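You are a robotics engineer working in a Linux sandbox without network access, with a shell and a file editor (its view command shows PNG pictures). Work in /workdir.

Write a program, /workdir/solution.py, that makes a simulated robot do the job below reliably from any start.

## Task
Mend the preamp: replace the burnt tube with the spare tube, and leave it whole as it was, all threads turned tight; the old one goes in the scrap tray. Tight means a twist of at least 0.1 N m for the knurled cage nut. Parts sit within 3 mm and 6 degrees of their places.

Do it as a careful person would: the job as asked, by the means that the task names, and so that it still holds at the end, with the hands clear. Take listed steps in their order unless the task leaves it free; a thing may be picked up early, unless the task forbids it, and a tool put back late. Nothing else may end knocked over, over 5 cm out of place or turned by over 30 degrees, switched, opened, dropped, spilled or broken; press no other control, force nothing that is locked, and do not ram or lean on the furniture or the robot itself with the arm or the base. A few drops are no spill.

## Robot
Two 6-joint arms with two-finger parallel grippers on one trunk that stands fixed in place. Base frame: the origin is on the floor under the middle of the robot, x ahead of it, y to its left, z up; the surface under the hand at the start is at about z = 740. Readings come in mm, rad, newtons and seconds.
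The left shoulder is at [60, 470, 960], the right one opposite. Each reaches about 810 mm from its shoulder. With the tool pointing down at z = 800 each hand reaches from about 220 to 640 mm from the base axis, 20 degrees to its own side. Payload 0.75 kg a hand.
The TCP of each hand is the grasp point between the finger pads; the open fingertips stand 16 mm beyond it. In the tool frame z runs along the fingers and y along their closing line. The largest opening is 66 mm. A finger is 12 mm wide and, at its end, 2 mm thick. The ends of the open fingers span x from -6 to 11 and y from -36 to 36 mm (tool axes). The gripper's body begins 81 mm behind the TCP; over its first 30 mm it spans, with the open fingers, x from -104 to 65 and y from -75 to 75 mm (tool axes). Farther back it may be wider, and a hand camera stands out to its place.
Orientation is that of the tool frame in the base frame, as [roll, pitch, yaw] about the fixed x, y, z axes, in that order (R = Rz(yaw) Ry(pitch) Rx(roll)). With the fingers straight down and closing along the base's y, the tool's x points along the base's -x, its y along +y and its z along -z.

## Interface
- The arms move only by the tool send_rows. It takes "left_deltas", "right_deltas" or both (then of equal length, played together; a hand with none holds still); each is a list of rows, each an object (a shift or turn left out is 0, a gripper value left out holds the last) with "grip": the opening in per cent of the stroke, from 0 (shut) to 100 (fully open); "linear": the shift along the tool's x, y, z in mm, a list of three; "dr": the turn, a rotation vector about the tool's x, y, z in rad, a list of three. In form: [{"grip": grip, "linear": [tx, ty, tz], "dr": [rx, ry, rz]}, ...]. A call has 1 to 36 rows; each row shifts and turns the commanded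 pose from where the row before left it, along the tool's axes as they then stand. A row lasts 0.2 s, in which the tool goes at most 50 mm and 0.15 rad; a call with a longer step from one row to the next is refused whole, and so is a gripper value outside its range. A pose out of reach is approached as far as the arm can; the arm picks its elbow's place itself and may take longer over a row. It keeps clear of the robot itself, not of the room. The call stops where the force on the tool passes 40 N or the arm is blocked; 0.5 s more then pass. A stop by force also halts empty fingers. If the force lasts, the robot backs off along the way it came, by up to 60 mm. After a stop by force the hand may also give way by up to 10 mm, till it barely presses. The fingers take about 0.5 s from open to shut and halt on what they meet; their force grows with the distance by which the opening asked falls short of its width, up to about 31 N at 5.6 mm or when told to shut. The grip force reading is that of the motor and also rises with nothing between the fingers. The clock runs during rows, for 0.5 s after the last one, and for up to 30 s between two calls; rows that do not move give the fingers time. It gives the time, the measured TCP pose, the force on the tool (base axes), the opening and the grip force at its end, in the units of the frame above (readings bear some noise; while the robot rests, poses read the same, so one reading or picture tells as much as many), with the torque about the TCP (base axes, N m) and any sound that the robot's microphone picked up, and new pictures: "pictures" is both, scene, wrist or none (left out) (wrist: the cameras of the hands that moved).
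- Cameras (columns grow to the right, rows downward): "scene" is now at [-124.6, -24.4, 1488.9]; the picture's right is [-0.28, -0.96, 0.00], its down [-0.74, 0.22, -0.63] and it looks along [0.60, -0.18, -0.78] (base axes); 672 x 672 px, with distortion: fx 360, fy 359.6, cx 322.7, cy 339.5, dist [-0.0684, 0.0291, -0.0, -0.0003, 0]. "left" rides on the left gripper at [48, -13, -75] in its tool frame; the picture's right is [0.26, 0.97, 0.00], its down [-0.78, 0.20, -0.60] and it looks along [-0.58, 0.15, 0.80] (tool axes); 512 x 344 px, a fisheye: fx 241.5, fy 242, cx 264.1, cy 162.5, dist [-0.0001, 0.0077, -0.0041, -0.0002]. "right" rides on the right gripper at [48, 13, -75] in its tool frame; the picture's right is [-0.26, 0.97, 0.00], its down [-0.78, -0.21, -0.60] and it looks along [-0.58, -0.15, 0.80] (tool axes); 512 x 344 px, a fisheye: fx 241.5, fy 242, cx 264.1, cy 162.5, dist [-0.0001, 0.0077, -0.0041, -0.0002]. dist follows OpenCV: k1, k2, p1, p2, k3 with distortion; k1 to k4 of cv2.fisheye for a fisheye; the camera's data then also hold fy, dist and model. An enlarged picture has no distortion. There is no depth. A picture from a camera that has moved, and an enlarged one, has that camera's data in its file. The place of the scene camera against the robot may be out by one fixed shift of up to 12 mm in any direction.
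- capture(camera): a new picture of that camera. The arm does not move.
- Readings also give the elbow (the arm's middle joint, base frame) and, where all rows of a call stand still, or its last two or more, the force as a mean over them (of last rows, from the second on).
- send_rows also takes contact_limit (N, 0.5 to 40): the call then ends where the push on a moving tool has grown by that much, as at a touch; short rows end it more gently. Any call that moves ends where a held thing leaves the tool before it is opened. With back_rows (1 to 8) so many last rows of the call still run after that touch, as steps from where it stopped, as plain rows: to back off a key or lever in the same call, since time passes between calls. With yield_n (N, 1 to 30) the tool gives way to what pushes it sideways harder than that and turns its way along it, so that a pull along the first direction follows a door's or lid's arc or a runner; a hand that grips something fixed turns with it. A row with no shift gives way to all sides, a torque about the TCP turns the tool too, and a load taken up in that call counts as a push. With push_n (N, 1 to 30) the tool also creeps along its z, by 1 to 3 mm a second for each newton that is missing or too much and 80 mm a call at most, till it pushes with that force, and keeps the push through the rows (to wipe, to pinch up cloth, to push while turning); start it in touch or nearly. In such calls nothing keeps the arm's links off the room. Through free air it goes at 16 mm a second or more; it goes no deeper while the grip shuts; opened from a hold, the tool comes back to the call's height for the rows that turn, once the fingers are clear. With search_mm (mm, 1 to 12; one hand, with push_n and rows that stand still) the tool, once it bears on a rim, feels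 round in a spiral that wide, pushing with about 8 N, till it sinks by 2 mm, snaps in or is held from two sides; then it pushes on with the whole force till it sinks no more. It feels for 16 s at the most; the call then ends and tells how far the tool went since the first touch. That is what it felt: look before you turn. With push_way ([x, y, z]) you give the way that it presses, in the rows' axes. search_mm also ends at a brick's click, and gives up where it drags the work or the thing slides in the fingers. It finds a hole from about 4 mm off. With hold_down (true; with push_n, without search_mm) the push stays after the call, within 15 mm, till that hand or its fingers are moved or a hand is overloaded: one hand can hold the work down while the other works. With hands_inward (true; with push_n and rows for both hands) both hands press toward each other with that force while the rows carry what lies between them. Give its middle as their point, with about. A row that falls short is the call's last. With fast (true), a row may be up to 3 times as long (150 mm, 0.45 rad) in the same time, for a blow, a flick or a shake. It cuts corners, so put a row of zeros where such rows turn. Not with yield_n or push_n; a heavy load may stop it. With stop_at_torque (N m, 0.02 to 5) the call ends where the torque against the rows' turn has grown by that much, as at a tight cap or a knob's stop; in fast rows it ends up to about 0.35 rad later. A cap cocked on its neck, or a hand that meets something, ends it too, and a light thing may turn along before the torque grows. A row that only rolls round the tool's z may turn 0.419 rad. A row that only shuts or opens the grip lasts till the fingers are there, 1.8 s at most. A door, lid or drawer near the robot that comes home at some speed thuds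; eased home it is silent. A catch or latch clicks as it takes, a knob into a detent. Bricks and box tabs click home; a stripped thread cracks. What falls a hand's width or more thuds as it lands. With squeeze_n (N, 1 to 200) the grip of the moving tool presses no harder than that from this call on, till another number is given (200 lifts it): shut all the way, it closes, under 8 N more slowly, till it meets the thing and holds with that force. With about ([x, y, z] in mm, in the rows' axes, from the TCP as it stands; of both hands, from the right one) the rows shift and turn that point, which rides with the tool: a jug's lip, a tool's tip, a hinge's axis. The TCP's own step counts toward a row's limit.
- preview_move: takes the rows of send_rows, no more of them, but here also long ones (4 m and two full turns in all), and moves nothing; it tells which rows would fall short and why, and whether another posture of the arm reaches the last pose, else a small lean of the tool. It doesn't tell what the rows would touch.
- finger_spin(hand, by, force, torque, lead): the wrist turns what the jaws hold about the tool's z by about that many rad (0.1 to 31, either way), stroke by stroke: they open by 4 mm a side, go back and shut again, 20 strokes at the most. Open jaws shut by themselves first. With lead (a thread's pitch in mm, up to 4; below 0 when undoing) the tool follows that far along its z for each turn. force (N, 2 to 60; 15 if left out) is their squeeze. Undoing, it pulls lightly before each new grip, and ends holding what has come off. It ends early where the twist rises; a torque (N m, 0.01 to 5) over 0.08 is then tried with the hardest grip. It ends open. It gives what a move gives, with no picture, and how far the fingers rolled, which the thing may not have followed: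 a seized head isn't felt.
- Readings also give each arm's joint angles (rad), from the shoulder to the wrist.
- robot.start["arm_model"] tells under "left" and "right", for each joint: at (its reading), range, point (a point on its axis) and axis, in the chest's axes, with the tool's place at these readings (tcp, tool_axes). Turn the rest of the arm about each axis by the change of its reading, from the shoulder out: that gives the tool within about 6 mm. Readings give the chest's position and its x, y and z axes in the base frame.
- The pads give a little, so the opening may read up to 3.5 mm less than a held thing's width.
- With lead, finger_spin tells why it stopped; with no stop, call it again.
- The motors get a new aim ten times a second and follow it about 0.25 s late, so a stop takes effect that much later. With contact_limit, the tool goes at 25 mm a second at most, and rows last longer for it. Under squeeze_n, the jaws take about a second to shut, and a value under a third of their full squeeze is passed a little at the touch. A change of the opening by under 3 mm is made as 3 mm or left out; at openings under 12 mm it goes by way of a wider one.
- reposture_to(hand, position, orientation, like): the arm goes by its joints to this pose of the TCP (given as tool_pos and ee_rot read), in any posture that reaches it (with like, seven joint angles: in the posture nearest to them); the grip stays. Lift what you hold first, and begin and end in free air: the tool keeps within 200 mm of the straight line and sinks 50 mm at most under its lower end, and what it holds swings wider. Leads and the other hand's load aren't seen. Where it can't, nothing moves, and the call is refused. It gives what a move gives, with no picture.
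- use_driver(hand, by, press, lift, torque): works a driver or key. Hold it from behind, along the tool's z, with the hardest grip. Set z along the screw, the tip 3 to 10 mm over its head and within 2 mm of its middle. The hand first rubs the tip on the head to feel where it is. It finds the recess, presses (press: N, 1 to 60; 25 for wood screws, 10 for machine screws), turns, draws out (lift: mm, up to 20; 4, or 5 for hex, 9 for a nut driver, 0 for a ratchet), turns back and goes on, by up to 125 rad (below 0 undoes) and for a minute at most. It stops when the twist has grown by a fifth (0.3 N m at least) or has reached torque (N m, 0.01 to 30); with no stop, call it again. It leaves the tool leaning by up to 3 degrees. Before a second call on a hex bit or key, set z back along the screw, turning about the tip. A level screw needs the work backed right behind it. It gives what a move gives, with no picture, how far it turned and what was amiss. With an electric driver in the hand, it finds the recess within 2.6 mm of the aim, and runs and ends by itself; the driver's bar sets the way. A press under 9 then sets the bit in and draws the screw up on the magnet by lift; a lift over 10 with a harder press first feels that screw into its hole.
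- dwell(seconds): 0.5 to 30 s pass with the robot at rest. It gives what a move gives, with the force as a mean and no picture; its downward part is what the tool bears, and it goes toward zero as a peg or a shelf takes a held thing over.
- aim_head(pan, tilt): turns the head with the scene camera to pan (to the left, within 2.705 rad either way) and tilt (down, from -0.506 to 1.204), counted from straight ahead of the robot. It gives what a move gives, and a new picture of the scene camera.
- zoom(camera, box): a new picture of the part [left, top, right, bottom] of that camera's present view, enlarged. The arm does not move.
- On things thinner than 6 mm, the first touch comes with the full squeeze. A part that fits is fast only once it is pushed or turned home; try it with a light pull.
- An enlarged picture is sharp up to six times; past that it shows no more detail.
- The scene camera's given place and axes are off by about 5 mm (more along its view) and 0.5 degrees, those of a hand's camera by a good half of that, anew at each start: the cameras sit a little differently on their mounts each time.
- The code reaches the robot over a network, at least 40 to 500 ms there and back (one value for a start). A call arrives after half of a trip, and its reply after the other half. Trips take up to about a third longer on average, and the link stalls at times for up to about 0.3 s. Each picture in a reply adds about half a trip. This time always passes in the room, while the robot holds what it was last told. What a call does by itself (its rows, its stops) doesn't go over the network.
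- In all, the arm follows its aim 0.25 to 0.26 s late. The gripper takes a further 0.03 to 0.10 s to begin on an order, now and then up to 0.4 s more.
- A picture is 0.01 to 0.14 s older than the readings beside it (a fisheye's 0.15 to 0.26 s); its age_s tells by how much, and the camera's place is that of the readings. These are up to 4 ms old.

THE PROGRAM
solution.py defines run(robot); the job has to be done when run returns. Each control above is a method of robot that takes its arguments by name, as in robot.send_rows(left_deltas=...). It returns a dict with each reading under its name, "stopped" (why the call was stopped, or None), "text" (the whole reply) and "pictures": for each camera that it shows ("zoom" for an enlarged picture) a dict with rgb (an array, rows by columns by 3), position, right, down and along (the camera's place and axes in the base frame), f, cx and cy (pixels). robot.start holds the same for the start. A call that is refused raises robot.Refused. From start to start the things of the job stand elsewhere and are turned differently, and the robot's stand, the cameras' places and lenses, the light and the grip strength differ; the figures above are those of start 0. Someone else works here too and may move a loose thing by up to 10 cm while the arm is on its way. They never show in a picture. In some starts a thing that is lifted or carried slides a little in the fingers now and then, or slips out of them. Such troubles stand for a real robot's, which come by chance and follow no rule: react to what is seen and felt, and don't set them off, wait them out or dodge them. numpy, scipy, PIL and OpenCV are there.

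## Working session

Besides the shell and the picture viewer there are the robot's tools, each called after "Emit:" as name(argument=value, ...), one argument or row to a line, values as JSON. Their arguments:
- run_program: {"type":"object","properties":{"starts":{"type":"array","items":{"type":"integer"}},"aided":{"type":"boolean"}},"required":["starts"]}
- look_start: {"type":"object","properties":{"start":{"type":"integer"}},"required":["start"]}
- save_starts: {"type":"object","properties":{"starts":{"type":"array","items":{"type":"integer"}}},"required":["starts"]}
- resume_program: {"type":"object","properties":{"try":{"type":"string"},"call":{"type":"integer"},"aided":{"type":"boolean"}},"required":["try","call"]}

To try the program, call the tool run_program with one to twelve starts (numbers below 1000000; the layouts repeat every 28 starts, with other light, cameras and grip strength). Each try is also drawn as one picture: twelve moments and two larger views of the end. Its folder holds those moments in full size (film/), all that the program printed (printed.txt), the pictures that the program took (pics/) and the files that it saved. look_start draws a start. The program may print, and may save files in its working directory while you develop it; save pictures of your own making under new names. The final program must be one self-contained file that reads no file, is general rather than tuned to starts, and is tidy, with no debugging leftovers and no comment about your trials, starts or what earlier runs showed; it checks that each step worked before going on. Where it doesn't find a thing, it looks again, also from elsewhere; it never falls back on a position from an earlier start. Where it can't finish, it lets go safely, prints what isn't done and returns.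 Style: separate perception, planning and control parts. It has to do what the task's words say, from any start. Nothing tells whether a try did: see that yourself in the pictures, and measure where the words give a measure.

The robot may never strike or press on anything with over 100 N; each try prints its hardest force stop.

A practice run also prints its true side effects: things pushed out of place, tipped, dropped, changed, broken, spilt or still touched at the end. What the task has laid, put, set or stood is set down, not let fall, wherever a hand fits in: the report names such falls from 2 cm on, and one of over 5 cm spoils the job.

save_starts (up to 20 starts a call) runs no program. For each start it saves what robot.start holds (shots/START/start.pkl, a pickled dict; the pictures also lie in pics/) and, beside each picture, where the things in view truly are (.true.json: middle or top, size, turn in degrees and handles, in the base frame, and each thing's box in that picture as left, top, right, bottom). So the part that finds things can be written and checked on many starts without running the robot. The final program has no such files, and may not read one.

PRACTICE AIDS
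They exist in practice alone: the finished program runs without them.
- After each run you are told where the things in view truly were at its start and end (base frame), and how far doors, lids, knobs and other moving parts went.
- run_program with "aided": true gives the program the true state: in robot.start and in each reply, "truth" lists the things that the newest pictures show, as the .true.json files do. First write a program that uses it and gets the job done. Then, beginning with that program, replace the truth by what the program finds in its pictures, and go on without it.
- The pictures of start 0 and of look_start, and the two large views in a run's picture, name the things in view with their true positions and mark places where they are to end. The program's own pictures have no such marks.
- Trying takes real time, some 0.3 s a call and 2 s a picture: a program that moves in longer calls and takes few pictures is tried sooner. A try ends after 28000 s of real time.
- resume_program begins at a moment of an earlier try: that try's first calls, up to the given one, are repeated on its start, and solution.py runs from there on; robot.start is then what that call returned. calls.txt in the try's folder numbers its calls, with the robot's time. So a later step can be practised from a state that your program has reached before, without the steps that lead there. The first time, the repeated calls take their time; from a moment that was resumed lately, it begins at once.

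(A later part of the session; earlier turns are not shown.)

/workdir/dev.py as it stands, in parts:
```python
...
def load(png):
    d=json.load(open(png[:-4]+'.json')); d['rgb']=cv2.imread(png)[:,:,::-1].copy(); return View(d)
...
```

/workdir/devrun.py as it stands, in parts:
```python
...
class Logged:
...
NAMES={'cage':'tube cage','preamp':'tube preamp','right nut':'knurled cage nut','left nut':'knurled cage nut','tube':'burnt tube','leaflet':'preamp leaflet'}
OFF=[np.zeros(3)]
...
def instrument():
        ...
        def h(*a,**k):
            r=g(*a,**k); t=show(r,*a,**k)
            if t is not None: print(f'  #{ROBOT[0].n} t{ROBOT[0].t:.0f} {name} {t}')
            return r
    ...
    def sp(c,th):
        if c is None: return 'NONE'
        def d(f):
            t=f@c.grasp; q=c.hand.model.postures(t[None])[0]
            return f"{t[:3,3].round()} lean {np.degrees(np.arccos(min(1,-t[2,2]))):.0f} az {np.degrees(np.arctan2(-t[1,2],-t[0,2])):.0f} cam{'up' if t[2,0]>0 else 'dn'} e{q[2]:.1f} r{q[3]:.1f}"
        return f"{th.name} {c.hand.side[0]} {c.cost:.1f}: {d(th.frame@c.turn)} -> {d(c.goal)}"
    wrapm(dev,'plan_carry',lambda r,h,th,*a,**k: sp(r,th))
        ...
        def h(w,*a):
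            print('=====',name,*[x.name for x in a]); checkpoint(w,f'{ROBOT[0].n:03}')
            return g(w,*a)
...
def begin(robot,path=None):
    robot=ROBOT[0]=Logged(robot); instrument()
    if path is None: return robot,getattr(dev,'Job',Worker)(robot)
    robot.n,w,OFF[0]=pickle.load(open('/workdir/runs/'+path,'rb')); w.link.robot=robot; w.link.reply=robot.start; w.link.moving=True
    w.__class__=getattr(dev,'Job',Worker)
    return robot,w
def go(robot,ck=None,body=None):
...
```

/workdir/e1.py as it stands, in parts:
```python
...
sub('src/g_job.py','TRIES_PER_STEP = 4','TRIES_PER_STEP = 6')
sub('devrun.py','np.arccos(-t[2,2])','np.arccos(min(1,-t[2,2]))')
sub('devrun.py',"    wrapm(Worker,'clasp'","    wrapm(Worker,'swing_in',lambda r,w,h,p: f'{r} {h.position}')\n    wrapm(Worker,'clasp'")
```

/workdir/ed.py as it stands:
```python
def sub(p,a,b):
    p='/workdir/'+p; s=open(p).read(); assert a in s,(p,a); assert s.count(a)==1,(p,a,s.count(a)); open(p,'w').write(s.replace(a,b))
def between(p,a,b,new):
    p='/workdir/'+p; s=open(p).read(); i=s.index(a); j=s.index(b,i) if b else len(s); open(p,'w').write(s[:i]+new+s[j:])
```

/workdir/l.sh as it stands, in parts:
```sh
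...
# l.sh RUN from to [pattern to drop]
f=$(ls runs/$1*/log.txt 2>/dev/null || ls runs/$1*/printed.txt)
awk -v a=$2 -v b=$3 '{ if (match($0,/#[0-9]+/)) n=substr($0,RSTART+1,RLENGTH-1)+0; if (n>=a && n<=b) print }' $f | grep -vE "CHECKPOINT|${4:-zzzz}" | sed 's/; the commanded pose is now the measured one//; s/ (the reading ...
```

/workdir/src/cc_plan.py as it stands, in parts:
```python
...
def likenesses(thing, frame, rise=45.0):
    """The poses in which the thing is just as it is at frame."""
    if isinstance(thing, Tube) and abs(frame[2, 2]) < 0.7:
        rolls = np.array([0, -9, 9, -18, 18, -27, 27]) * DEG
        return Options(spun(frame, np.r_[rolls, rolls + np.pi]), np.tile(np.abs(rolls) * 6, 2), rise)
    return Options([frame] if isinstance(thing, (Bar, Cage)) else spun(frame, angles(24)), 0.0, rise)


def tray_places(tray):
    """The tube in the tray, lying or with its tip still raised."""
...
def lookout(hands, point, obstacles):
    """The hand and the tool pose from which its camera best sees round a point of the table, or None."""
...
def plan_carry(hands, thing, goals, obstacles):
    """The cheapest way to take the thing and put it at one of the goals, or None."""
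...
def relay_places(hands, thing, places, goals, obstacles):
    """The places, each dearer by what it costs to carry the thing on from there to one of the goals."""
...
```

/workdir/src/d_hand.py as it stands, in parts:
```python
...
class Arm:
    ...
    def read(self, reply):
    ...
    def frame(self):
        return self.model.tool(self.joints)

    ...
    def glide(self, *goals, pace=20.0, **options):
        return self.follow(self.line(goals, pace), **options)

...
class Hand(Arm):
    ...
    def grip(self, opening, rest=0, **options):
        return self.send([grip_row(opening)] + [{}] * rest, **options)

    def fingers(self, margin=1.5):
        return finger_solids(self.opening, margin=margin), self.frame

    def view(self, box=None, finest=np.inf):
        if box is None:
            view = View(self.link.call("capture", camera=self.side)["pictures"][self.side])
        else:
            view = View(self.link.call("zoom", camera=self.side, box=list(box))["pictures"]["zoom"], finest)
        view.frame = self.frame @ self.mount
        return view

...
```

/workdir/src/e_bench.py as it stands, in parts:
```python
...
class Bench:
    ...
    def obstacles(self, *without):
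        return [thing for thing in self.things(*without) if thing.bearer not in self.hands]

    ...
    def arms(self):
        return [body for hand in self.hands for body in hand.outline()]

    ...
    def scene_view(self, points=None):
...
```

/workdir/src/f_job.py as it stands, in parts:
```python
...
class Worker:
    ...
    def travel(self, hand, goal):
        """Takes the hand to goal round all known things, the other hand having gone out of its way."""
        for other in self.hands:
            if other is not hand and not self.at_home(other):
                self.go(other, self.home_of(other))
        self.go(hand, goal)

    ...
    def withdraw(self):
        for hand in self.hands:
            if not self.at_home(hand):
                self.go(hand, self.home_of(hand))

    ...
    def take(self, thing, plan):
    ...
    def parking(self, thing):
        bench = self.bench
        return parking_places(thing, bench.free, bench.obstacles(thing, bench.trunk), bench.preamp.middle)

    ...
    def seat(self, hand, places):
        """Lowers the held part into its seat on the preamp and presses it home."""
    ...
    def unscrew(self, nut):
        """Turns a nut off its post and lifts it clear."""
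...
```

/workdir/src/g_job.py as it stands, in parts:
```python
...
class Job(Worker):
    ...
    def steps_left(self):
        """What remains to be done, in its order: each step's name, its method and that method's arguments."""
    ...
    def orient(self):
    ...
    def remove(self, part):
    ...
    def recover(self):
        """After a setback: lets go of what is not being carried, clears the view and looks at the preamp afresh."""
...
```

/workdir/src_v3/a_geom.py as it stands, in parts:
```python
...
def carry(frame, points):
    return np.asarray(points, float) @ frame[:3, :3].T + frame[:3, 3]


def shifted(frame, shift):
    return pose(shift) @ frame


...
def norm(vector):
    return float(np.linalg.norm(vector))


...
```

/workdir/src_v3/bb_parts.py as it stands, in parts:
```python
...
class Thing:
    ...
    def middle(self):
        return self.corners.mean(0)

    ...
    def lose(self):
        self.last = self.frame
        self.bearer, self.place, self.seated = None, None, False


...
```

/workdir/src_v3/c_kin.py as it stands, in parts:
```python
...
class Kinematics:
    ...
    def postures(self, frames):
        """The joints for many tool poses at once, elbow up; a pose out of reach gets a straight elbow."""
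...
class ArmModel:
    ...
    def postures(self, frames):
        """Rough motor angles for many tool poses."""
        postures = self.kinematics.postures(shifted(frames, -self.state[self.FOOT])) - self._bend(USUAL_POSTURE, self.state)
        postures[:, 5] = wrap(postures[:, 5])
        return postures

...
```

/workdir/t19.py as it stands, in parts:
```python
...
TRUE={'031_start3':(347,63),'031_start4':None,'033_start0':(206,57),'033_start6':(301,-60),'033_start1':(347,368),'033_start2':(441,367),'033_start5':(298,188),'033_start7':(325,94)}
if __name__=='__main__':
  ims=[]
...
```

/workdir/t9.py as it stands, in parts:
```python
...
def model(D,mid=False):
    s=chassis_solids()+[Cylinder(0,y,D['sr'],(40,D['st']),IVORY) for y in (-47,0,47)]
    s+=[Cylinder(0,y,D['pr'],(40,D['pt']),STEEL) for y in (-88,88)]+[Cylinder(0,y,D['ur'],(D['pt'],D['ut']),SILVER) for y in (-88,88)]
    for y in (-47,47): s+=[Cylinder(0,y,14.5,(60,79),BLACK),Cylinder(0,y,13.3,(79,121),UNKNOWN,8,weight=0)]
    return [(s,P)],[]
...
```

```bash
cd /workdir && cat > t23.py <<'EOF'
from dev import *
import time
def ck(p):
    n,w,off=pickle.load(open('/workdir/runs/'+p,'rb')); return w
def sp(c,th):
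    if c is None: return 'NONE'
    def d(f):
        t=f@c.grasp; q=c.hand.model.postures(t[None])[0]
        return f"{t[:3,3].round()} lean {np.degrees(np.arccos(min(1,-t[2,2]))):.0f} az {np.degrees(np.arctan2(-t[1,2],-t[0,2])):.0f} cam{'up' if t[2,0]>0 else 'dn'} e{q[2]:.1f} r{q[3]:.1f}"
    return f"{c.hand.side[0]} {c.cost:.1f}: {d(th.frame@c.turn)} -> {d(c.goal)}"
if __name__=='__main__':
  for d in sorted(glob.glob('runs/035_*')):
    L=open(d+'/log.txt').read().split('\n'); i=L.index('===== fit spare tube'); tag=L[i+1].split()[1]
    w=ck(d[5:]+f'/ck_{tag}.pkl'); b=w.bench; th=b.spare
    goals=likenesses(th,b.preamp.frame@th.seat,th.rise); obs=b.obstacles(th); t=time.time()
    p=plan_carry(w.hands,th,goals,obs); print(d[5:],sp(p,th),f'{time.time()-t:.1f}s')
    if p is None or p.cost>AWKWARD:
        t=time.time(); places=relay_places(w.hands,th,w.parking(th),goals,obs); r=plan_carry(w.hands,th,places,obs); print('   relay',len(places.frames),sp(r,th),f'{time.time()-t:.1f}s')
        if r: th.lay(r.goal@inv(th.rest)); print('   then',sp(plan_carry(w.hands,th,goals,obs),th), 'parked', [(x.name[:5],x.middle[:2].round()) for x in (b.cage,b.bar,*b.nuts,b.stand)])
EOF
python t23.py
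```

```text
035_start0 NONE 0.9s
   relay 284 l 13.5: [204.  52. 763.] lean 30 az -8 camdn e1.4 r0.5 -> [320. 306. 765.] lean 13 az -90 camdn e2.1 r-0.2 6.2s
   then l 1.5: [320. 292. 758.] lean 33 az -90 camup e1.9 r-0.4 -> [340. -39. 851.] lean 60 az 179 camdn e1.3 r-1.1 parked [('cage', array([409., 463.])), ('clamp', array([560., 373.])), ('right', array([ 320., -251.])), ('left ', array([318., 167.])), ('tube ', array([421., 229.]))]
035_start11 NONE 1.2s
   relay 256 l 7.4: [259.  74. 761.] lean 3 az -29 camdn e1.7 r0.0 -> [585. 371. 761.] lean 3 az -150 camdn e1.2 r-0.0 6.4s
   then l 1.7: [571. 362. 758.] lean 33 az -150 camup e1.7 r-0.9 -> [352.   5. 851.] lean 60 az 179 camdn e1.5 r-1.3 parked [('cage', array([410., 493.])), ('clamp', array([380., 313.])), ('right', array([ 290., -192.])), ('left ', array([499., 285.])), ('tube ', array([416., 204.]))]
035_start2 l 1.2: [446. 393. 761.] lean 43 az 77 camdn e1.7 r0.7 -> [447.  68. 848.] lean 50 az 179 camup e1.5 r-1.2 0.3s
035_start35 l 2.3: [322. 116. 761.] lean 33 az 88 camdn e2.0 r1.2 -> [399.  13. 847.] lean 60 az 180 camup e1.5 r-1.3 0.4s
035_start37 l 1.7: [330.  73. 761.] lean 42 az -138 camdn e1.3 r-0.7 -> [440. 102. 848.] lean 50 az 179 camup e1.8 r-1.3 0.4s
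035_start38 l 1.6: [430. 250. 761.] lean 43 az 29 camdn e1.3 r0.5 -> [396.  58. 848.] lean 50 az 179 camup e1.7 r-1.2 0.4s
035_start39 NONE 1.2s
   relay 278 l 6.9: [254.  78. 761.] lean 3 az -29 camdn e1.7 r0.0 -> [555. 311. 761.] lean 3 az -150 camdn e1.3 r-0.1 5.9s
   then l 1.5: [541. 303. 758.] lean 33 az -150 camup e1.6 r-0.9 -> [346.  10. 851.] lean 60 az 179 camdn e1.5 r-1.3 parked [('cage', array([620., 491.])), ('clamp', array([410., 403.])), ('right', array([ 290., -192.])), ('left ', array([411., 313.])), ('tube ', array([411., 208.]))]
035_start40 l 5.9: [307. 302. 761.] lean 9 az -119 camup e2.3 r-0.4 -> [449. 164. 840.] lean 90 az 180 camdn e2.0 r-2.2 0.5s
   relay 234 l 8.5: [312. 302. 761.] lean 3 az 167 camdn e2.3 r-0.1 -> [415. 490. 761.] lean 3 az -30 camdn e2.1 r-0.1 4.1s
   then l 1.7: [429. 481. 758.] lean 33 az -30 camup e1.6 r-0.3 -> [451. 164. 851.] lean 60 az 180 camdn e2.0 r-1.8 parked [('cage', array([469., 609.])), ('clamp', array([320., -44.])), ('right', array([321., 134.])), ('left ', array([530., 403.])), ('tube ', array([426., 351.]))]
035_start41 l 1.5: [440. 355. 761.] lean 43 az 45 camdn e1.5 r0.5 -> [452. 116. 848.] lean 50 az 179 camup e1.7 r-1.3 0.3s
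035_start8 l 2.1: [359. 320. 761.] lean 23 az -75 camdn e1.9 r-0.3 -> [437. 112. 845.] lean 70 az 179 camup e1.8 r-1.8 0.4s
```

```bash
cd /workdir && cat > e2.py <<'EOF'
from ed import *
sub('devrun.py','''    if path is None: return''','''    if isinstance(path,(list,tuple)):
        now=np.array([np.array(robot.start[s+'_joint angles'],float)[JOINTS] for s in ('left','right')])
        path=min(path,key=lambda p:norm(np.array([h.joints for h in pickle.load(open('/workdir/runs/'+p,'rb'))[1].hands])-now)); print('RESUMED',path)
    if path is None: return''')
EOF
python e2.py; for s in 8 2; do grep -A1 -E "===== (fit clamp|fasten right)" runs/035_start$s/log.txt | grep CHECK | head -3; done
cat > solution.py <<'EOF'
import sys; sys.path.insert(0,'/workdir')
from devrun import *
def body(robot,w):
    name,step,*a=w.steps_left()[0]
    for k in range(3):
        try: step(*a); break
        except Setback as e: print('Setback while trying to',e); w.recover()
def run(robot):
    go(robot,['035_start8/ck_298.pkl','035_start2/ck_516.pkl'],body)
EOF
cat > c.sh <<'EOF'
#!/bin/bash
# c.sh RUN [drop-regex] [width]
grep -vE "CHECKPOINT|${2:-zzzz}" runs/$1*/log.txt | sed 's/; the commanded pose is now the measured one//; s/ (the readings are from after the stop)//; s/  */ /g' | cut -c1-${3:-170}
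EOF
chmod +x c.sh
```

```text
CHECKPOINT 295 call 295 t 587.4
CHECKPOINT 390 call 390 t 742.7
CHECKPOINT 625 call 625 t 1179.5
CHECKPOINT 312 call 312 t 472.5
CHECKPOINT 516 call 516 t 760.1
CHECKPOINT 613 call 613 t 904.4
```

```bash
cd /workdir && sed -i 's/ck_298/ck_295/' solution.py
```

```text
(no output)
```

Emit:
resume_program(
  try="035_start8",
  call=295,
  aided=true,
)

```text
start 8: the program ran to its end; ended at 654 s after 40 calls; force stops 0; side effects: none; picture: runs/036_start8/film.png
truly, at the start (base frame, mm): clamp bar middle [457.0, 110.0, 868.0], turned -90.0 degrees; tube cage middle [457.0, 110.0, 841.0], turned -90.0 degrees; left tube middle [457.0, 157.0, 830.0], turned -90.0 degrees; spare tube middle [368.0, 334.0, 754.0], turned 16.0 degrees; right tube middle [457.0, 63.0, 830.0], turned -90.0 degrees; knurled cage nut middle [457.0, 198.0, 881.0], turned -90.0 degrees; knurled cage nut middle [457.0, 22.0, 881.0], turned -90.0 degrees; burnt tube middle [457.0, 110.0, 830.0], turned -90.0 degrees; scrap tray top [588.0, -146.0, 744.0], turned -74.0 degrees; tube preamp middle [495.0, 110.0, 811.0], turned -90.0 degrees; tube stand middle [488.0, 321.0, 749.0], turned -52.0 degrees; scrap tray middle [588.0, -146.0, 753.0], turned -74.0 degrees; preamp leaflet middle [752.0, 198.0, 873.0], turned -96.0 degrees
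truly, at the end (base frame, mm): clamp bar middle [454.0, 111.0, 868.0], turned -91.0 degrees; tube cage middle [476.0, 612.0, 790.0], turned -180.0 degrees; left tube middle [456.0, 158.0, 830.0], turned -91.0 degrees; spare tube middle [455.0, 111.0, 830.0], turned 152.0 degrees; right tube middle [454.0, 64.0, 830.0], turned -91.0 degrees; knurled cage nut middle [329.0, 74.0, 746.0], turned 90.0 degrees; knurled cage nut middle [328.0, 162.0, 746.0], turned 101.0 degrees; burnt tube middle [585.0, -146.0, 758.0], turned 169.0 degrees; scrap tray top [588.0, -146.0, 744.0], turned -74.0 degrees; tube preamp middle [493.0, 110.0, 811.0], turned -91.0 degrees; tube stand middle [488.0, 321.0, 749.0], turned -52.0 degrees; preamp leaflet middle [752.0, 198.0, 873.0], turned -96.0 degrees; scrap tray middle [588.0, -146.0, 753.0], turned -74.0 degrees

LEFT 3
```

Emit:
resume_program(
  try="035_start2",
  call=516,
  aided=true,
)

```text
start 2: the program ran to its end; ended at 945 s after 127 calls; force stops 0; side effects: none; picture: runs/037_start2/film.png
truly, at the start (base frame, mm): clamp bar middle [457.0, 60.0, 868.0], turned -90.0 degrees; tube cage middle [457.0, 60.0, 841.0], turned -90.0 degrees; left tube middle [457.0, 107.0, 830.0], turned -90.0 degrees; spare tube middle [441.0, 367.0, 754.0], turned 161.0 degrees; right tube middle [457.0, 13.0, 830.0], turned -90.0 degrees; knurled cage nut middle [457.0, 148.0, 881.0], turned -90.0 degrees; knurled cage nut middle [457.0, -28.0, 881.0], turned -90.0 degrees; burnt tube middle [457.0, 60.0, 830.0], turned -90.0 degrees; scrap tray top [490.0, -153.0, 744.0], turned -123.0 degrees; tube stand middle [424.0, 235.0, 749.0], turned -60.0 degrees; scrap tray middle [490.0, -153.0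, 753.0], turned -123.0 degrees; tube preamp middle [495.0, 60.0, 811.0], turned -90.0 degrees
truly, at the end (base frame, mm): clamp bar middle [456.0, 59.0, 868.0], turned -90.0 degrees; tube cage middle [457.0, 60.0, 841.0], turned -90.0 degrees; left tube middle [457.0, 107.0, 830.0], turned -90.0 degrees; spare tube middle [456.0, 60.0, 830.0], turned 154.0 degrees; right tube middle [456.0, 13.0, 830.0], turned -90.0 degrees; knurled cage nut middle [457.0, 148.0, 881.0], turned 124.0 degrees; knurled cage nut middle [456.0, -28.0, 881.0], turned -92.0 degrees; burnt tube middle [493.0, -145.0, 758.0], turned 170.0 degrees; scrap tray top [490.0, -152.0, 744.0], turned -123.0 degrees; tube preamp middle [494.0, 60.0, 811.0], turned -90.0 degrees; scrap tray middle [490.0, -152.0, 753.0], turned -123.0 degrees; preamp leaflet middle [736.0, 49.0, 873.0], turned -103.0 degrees; tube stand middle [424.0, 235.0, 749.0], turned -60.0 degrees; purple t-shirt middle [492.0, 734.0, 766.0], its own corners (two of the hem, then the upper outer ends) [[510.0, 726.0, 741.0], [476.0, 785.0, 741.0], [454.0, 821.0, 745.0], [558.0, 661.0, 741.0]], the middle of its top edge [492.0, 849.0, 741.0], 24% lying open

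LEFT 0
```

```bash
cd /workdir; ./c.sh 036 'fit#|wide|locate|measure_hold' 150 | tail -32;  ./c.sh 037 'fit#|locate| wind' 150 | head -60
```

```text
RESUMED 035_start8/ck_295.pkl
===== fit clamp bar
 #298 t590 search scrap tray True [scrap tray: est-true [1.4 0.8 0. ] tilt 0.0/0 yaw 106.1/-74.0 true [588.0, -146.0, 753.0]]
 #298 t590 plan_carry clamp bar l 0.2: [475. 460. 756.] lean 10 az -30 camup e1.6 r-0.1 -> [445. 116. 879.] lean 10 az 89 camup e1.3 r0.1
 #300 t601 go left [475. 460. 811.] miss [-0.9 -2.1 -2.8] [-0.3 0.3 0.1] q [ 0.06 0.55 1.63 -0.11 1.11 -0.45]
 #303 t605 glide True miss [-0.4 1. -1. ] [ 0. 0.2 -0.1] F [ 4.4 -0.8 4.3]
 #306 t610 glide True miss [0.5 0.2 0.4] [ 0. -0.2 -0.1] F [-18.8 -0.1 8.1]
 #306 t610 settle [0.5 0.2 0.4] [ 0. -0.2 -0.1]
 #307 t611 clasp open 23.0 sq 33.1 [clamp bar: est-true [ 0.9 -1.3 -0.5] tilt 0.0/0 yaw -120.0/150.0 true [481.0, 463.0, 745.0]]
 #308 t614 glide True miss [-0.9 0.5 0.5] [ 0. -0.2 0.1] F [-3.3 2.2 -9.6]
 #311 t622 go left [445. 115. 924.] miss [ 1. -0. -0.4] [-0.1 0.3 0.3] q [0.69 0.58 1.18 0.13 1.27 2.16]
 #315 t627 glide True miss [ 1.3 -0.3 1.7] [-0.3 -0.2 0.2] F [-2.2 0.1 2.9]
 #323 t637 settle [-0.6 1. -0.8] [ 0.2 0.3 -0.2]
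 #324 t639 glide True miss [ 0.9 -0.4 1.1] [-0. -0.2 -0. ] F [-3.8 3.3 2.3]
 #325 t641 glide True miss [ 0.3 0.3 -0.5] [-0.1 0.1 0.1] F [ 4.3 -4.1 5.2]
 #326 t643 press [-0. -0. -2.] -> 0.5 open 23.0 F [10.5 -8.3 11.7]
 #327 t644 press [-0. -0. -4.] -> -0.0 open 23.0 F [ 14.4 -10.7 16.8]
 #331 t647 press_home True [-0.9 0.3 1.2] [-0.5 -0.3 -0.2]
 #333 t652 glide True miss [ 1.5 -0.9 1.5] [-0.3 -0.1 0.4] F [-2.5 1.6 -8.7]
 #335 t653 measure_seat [-0.6 -0.1 0.6] [-0.4 -0.5 -0.1] [clamp bar: est-true [ 0.9 -1.1 -0.5] tilt 0.0/0 yaw -1.2/-91.0 true [454.0, 111.0, 868.0]]
RESUMED 035_start2/ck_516.pkl
===== fasten right nut
 #519 t761 search scrap tray True [scrap tray: est-true [-1.8 -1.2 0. ] tilt 0.0/0 yaw 57.1/-123.0 true [490.0, -152.0, 753.0]]
 #519 t761 plan_carry right nut r 0.7: [ 350. -103. 756.] lean 0 az -180 camdn e1.6 r0.1 -> [ 320. -162. 756.] lean 0 az -180 camdn e1.9 r0.1
 #521 t768 go left [ 250. 550. 1080.] miss [ 1.2 1.1 -0.6] [-0.3 -0.2 0.1] q [-0.31 -0.47 1.96 -0.05 1.7 -0.37]
 #522 t772 go right [ 350. -103. 811.] miss [ 2. 0.3 -0.4] [-0. -0.3 -0.1] q [ 0.86 0.57 1.59 0.07 1. -0.73]
 #525 t774 glide True miss [ 2. -0.9 -0.1] [-0.2 -0.4 0. ] F [1.9 0.9 5.2]
 #528 t777 glide True miss [ 2.1 -0.4 0.2] [-0.1 -0.5 0.1] F [-3.4 -3.3 7.8]
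 #531 t780 settle [ 0.6 -1. -0.2] [ 0.1 -0.1 0. ]
 #532 t781 clasp open 19.0 sq 20.7 [right nut: est-true [-0.6 2.1 0. ] tilt 0.0/0 yaw 0.3/179.0 true [352.0, -113.0, 746.0]]
 #533 t783 glide True miss [-0.8 -1.6 -1.6] [-0.2 0.1 0.1] F [-2.1 -0.5 -8.1]
 wide n=57 s=0.48 [ 0.1 1.8 -0.1] [-12.2 -0.3 0. ]
 #535 t784 measure_hold True open 19.0 [right nut: est-true [-0.4 2.6 -0.8] tilt 0.5/0 yaw 90.2/179.0 true [353.0, -112.0, 793.0]]
 #536 t791 go right [452. -22. 927.] miss [ 1.5 -0.9 1.9] [ 0.2 -0.3 0.2] q [ 0.81 0.81 0.76 0.07 1.43 -2.79]
 #538 t792 measure_hold True open 19.0 [right nut: est-true [-1.2 0. -1.1] tilt 9.2/8 yaw -154.1/-64.0 true [455.0, -28.0, 916.0]]
 #540 t793 glide True miss [-0.5 -0.8 0.1] [-0.1 0.3 -0. ] F [-19.1 -18.3 -3.2]
 #542 t794 measure_hold True open 19.0 [right nut: est-true [-1.5 -0.5 -1. ] tilt 8.2/7 yaw -154.0/-64.0 true [458.0, -27.0, 896.0]]
 #550 t802 settle [-0.7 0.7 -0.5] [ 0.3 -0.1 0. ]
 #551 t804 glide True miss [ 0.3 -0.2 -2.4] [-0.1 0.1 -0.3] F [6.8 6.5 8.7]
 #552 t805 press [-0. -0. -5.] -> 2.7 open 19.3 F [ 4.9 5.7 12.1]
 #553 t813 roll -5.61 -> -2.79 open 18.5 T -0.03 pos [452.77 -20.36 892.53]
 #554 t814 press [0. 0. 3.] -> 0.2 open 18.2 F [13.7 14.5 -9.8]
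 #555 t816 press [0. 0. 4.5] -> -0.0 open 18.2 F [ 9.3 7.8 -15.1]
 #556 t816 glide True miss [-0.1 -0.3 0. ] [-0.2 -0.1 0.4] F [-20.2 -23. -4.6]
 #557 t821 roll 5.60 -> 2.79 open 29.4 T -0.02 pos [451.1 -19.13 894.37]
 #560 t823 settle [ 0.1 -0.2 -0.8] [-0.6 0.7 0.1]
 #561 t824 clasp open 18.8 sq 21.0 [right nut: est-true [-0.3 0.4 1.1] tilt 0.0/0 yaw -0.7/-43.0 true [456.0, -28.0, 885.0]]
 #562 t830 roll -5.60 -> -2.80 open 18.5 T -0.04 pos [452.63 -20.23 895.15]
 #563 t834 roll 5.60 -> 2.78 open 28.6 T 0.04 pos [450.83 -20.32 892.58]
 #569 t839 settle [-0.5 -0.3 -0. ] [-0.1 0.1 0.1]
 #570 t840 clasp open 18.5 sq 21.3 [right nut: est-true [-0.3 0.4 0.2] tilt 0.0/0 yaw -0.8/-8.0 true [456.0, -28.0, 885.0]]
 #571 t846 roll -5.60 -> -2.80 open 18.5 T -0.02 pos [453.13 -19.7 895.39]
 #572 t850 roll 5.60 -> 2.78 open 29.4 T -0.02 pos [453.37 -19.31 895.29]
 #575 t852 settle [-0.6 -0.5 -1.2] [-0.2 0.2 0.2]
 #576 t853 clasp open 18.5 sq 21.5 [right nut: est-true [-0.2 0.3 0.3] tilt 0.0/0 yaw -0.8/28.0 true [456.0, -28.0, 884.0]]
 #577 send_rows: stopped in row 14 (right hand): the torque grew by the amount asked []
 #577 t858 roll -5.60 -> -1.35 open 19.0 T 0.03 pos [452.5 -19.8 894.99]
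 #585 t870 roll 5.53 -> 2.80 open 29.4 T -0.02 pos [454.83 -19.34 899.14]
 #594 t878 settle [-0.1 0.7 1.4] [ 0.6 -0.1 0.1]
 #595 t880 clasp open 18.8 sq 20.6 [right nut: est-true [-0.5 0.4 0.4] tilt 0.0/0 yaw -0.8/68.0 true [456.0, -28.0, 883.0]]
 #596 t884 roll -5.60 -> -2.78 open 18.5 T -0.09 pos [452.78 -20.22 892.63]
 #597 t888 roll 5.58 -> 2.79 open 29.4 T 0.03 pos [452.41 -20.16 894. ]
 #601 t891 settle [-0.3 -0.3 -1.3] [ 0.1 -0.3 0. ]
 #602 t892 clasp open 18.5 sq 21.2 [right nut: est-true [-0.5 0.3 -0.4] tilt 0.0/0 yaw -0.8/101.0 true [456.0, -28.0, 883.0]]
 #603 t896 roll -5.60 -> -2.79 open 18.5 T -0.03 pos [452.9 -20.01 894.84]
 #604 t901 roll 5.59 -> 2.80 open 29.4 T -0.01 pos [452.59 -20.12 894.21]
 #608 t904 settle [0.5 0.5 1. ] [ 0.4 -0.2 0.2]
 #609 t905 clasp open 18.5 sq 21.2 [right nut: est-true [-0.7 0.3 -0.3] tilt 0.0/0 yaw -0.8/136.0 true [456.0, -28.0, 882.0]]
 #610 send_rows: stopped in row 4 (right hand): the torque grew by the amount asked []
 #610 t907 roll -2.15 -> 2.26 open 19.0 T -0.00 pos [451.28 -20.15 891.77]
 #629 t930 roll 1.20 -> -0.12 open 29.4 T 0.02 pos [448.83 -17.73 891.52]
 #634 t935 settle [-0.5 0. 0.3] [-0.8 0.3 -0.1]
 #635 t936 clasp open 19.0 sq 21.2 [right nut: est-true [-0.8 0.1 0. ] tilt 0.0/0 yaw -0.5/-91.0 true [456.0, -28.0, 881.0]]
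 #641 t943 glide True miss [ 0. 1.8 -2.2] [ 0.4 -0. 0.3] F [22.4 23.9 3.8]
 #643 t944 measure_seat [ 0.4 0.2 -1.5] [-0.1 0.1 -0. ] [right nut: est-true [-0.5 -0.1 0. ] tilt 0.0/0 yaw -0.7/-92.0 true [456.0, -28.0, 881.0]]
```

```bash
cd /workdir
cat > collect.py <<'EOF'
from devrun import *
import devrun
def stations(w):
    P=w.bench.preamp.frame; out=[]
    for side,p in ((0,(-50,40)),(0,(60,110)),(1,(60,-110)),(1,(-50,-40))):
        s=lookout([w.hands[side]],carry(P,(*p,30)),w.bench.obstacles())
        if s: out.append(s)
    return out
def strip(v):
    v=copy.copy(v); v.tones=None; return v
def collect(robot,w,part,tag):
    b=w.bench; views=[]
    w.withdraw()
    views.append(('wide',strip(b.scene_view()),b.arms()))
    name=NAMES.get(part.name,part.name); truth={}
    def note():
        if name in robot.fresh: truth['t']=robot.truth[name]
    note()
    views.append(('zoom',strip(b.scene_view(b.preamp.corners)),b.arms())); note()
    for hand,p in stations(w):
        hand.grip(STROKE); w.travel(hand,p); v=hand.view(); note()
        views.append((hand.side,strip(v),[hand.fingers(3)]))
    w.withdraw()
    link=w.link; r=link.robot; rep=link.reply; link.robot=None; link.reply=None
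    pickle.dump((w,part,views,truth.get('t'),OFF[0]),open(f'drop_{tag}.pkl','wb')); link.robot=r; link.reply=rep
    P=b.preamp.frame
    if not truth: print('DROP',tag,'unseen'); return None
    ts=[dict(t,local=carry(inv(P),np.array(t['centre'])+OFF[0])) for t in truth['t']]
    print('DROP',tag,[(t['local'].round().tolist(),t['yaw'],t['tilt']) for t in ts]); return ts
def drop(w,hand,part,height,rng):
    up=part.seat[2,3]+TABLE+height-part.frame[2,3]
    hand.glide(shifted(hand.frame,Z*up),pace=8)
    hand.held=None; part.lose(); hand.grip(part.width+rng.uniform(4,7),rest=3)
def lift(w,part,rng):
    rise=part.rise; part.rise=rng.uniform(28,45)
    plan=plan_carry(w.hands,part,w.parking(part) if not isinstance(part,Tube) else tray_places(w.bench.tray),w.bench.obstacles(part))
    w.take(part,plan); h=part.rise; part.rise=rise; drop(w,plan.hand,part,h,rng)
def body(robot,w):
    b=w.bench; rng=np.random.default_rng(int(abs(robot.start['left_tool_pos'][0])*1000)); w.orient()
    for k,nut in enumerate(b.nuts):
        w.unscrew(nut); drop(w,nut.bearer,nut,rng.uniform(36,50),rng); collect(robot,w,nut,f'nut{k}')
    def back(part,ts,lim=14):
        if ts is None: return False
        d=ts[0]['local']-carry(part.seat,(part.extent.low+part.extent.high)/2)
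        if norm(d[:2])<5 and abs(d[2])<lim and ts[0]['tilt']<8:
            part.bearer,part.place=b.preamp,shifted(part.seat,Z*max(0,d[2])); return True
    lift(w,b.cage,rng)
    if not back(b.cage,collect(robot,w,b.cage,'cage')): return
    b.preamp.doubt=3; w.remove(b.cage)
    lift(w,b.bar,rng); ts=collect(robot,w,b.bar,'bar')
    if back(b.bar,ts): b.preamp.doubt=3; w.remove(b.bar)
    elif ts is None or ts[0]['local'][2]>75: return
    b.preamp.doubt=3
    lift(w,b.tubes[1],rng); collect(robot,w,b.tubes[1],'tube')
EOF
cat > solution.py <<'EOF'
import sys; sys.path.insert(0,'/workdir')
from collect import *
def run(robot):
    go(robot,None,body)
EOF
python -c "import solution"
```

```text
(no output)
```

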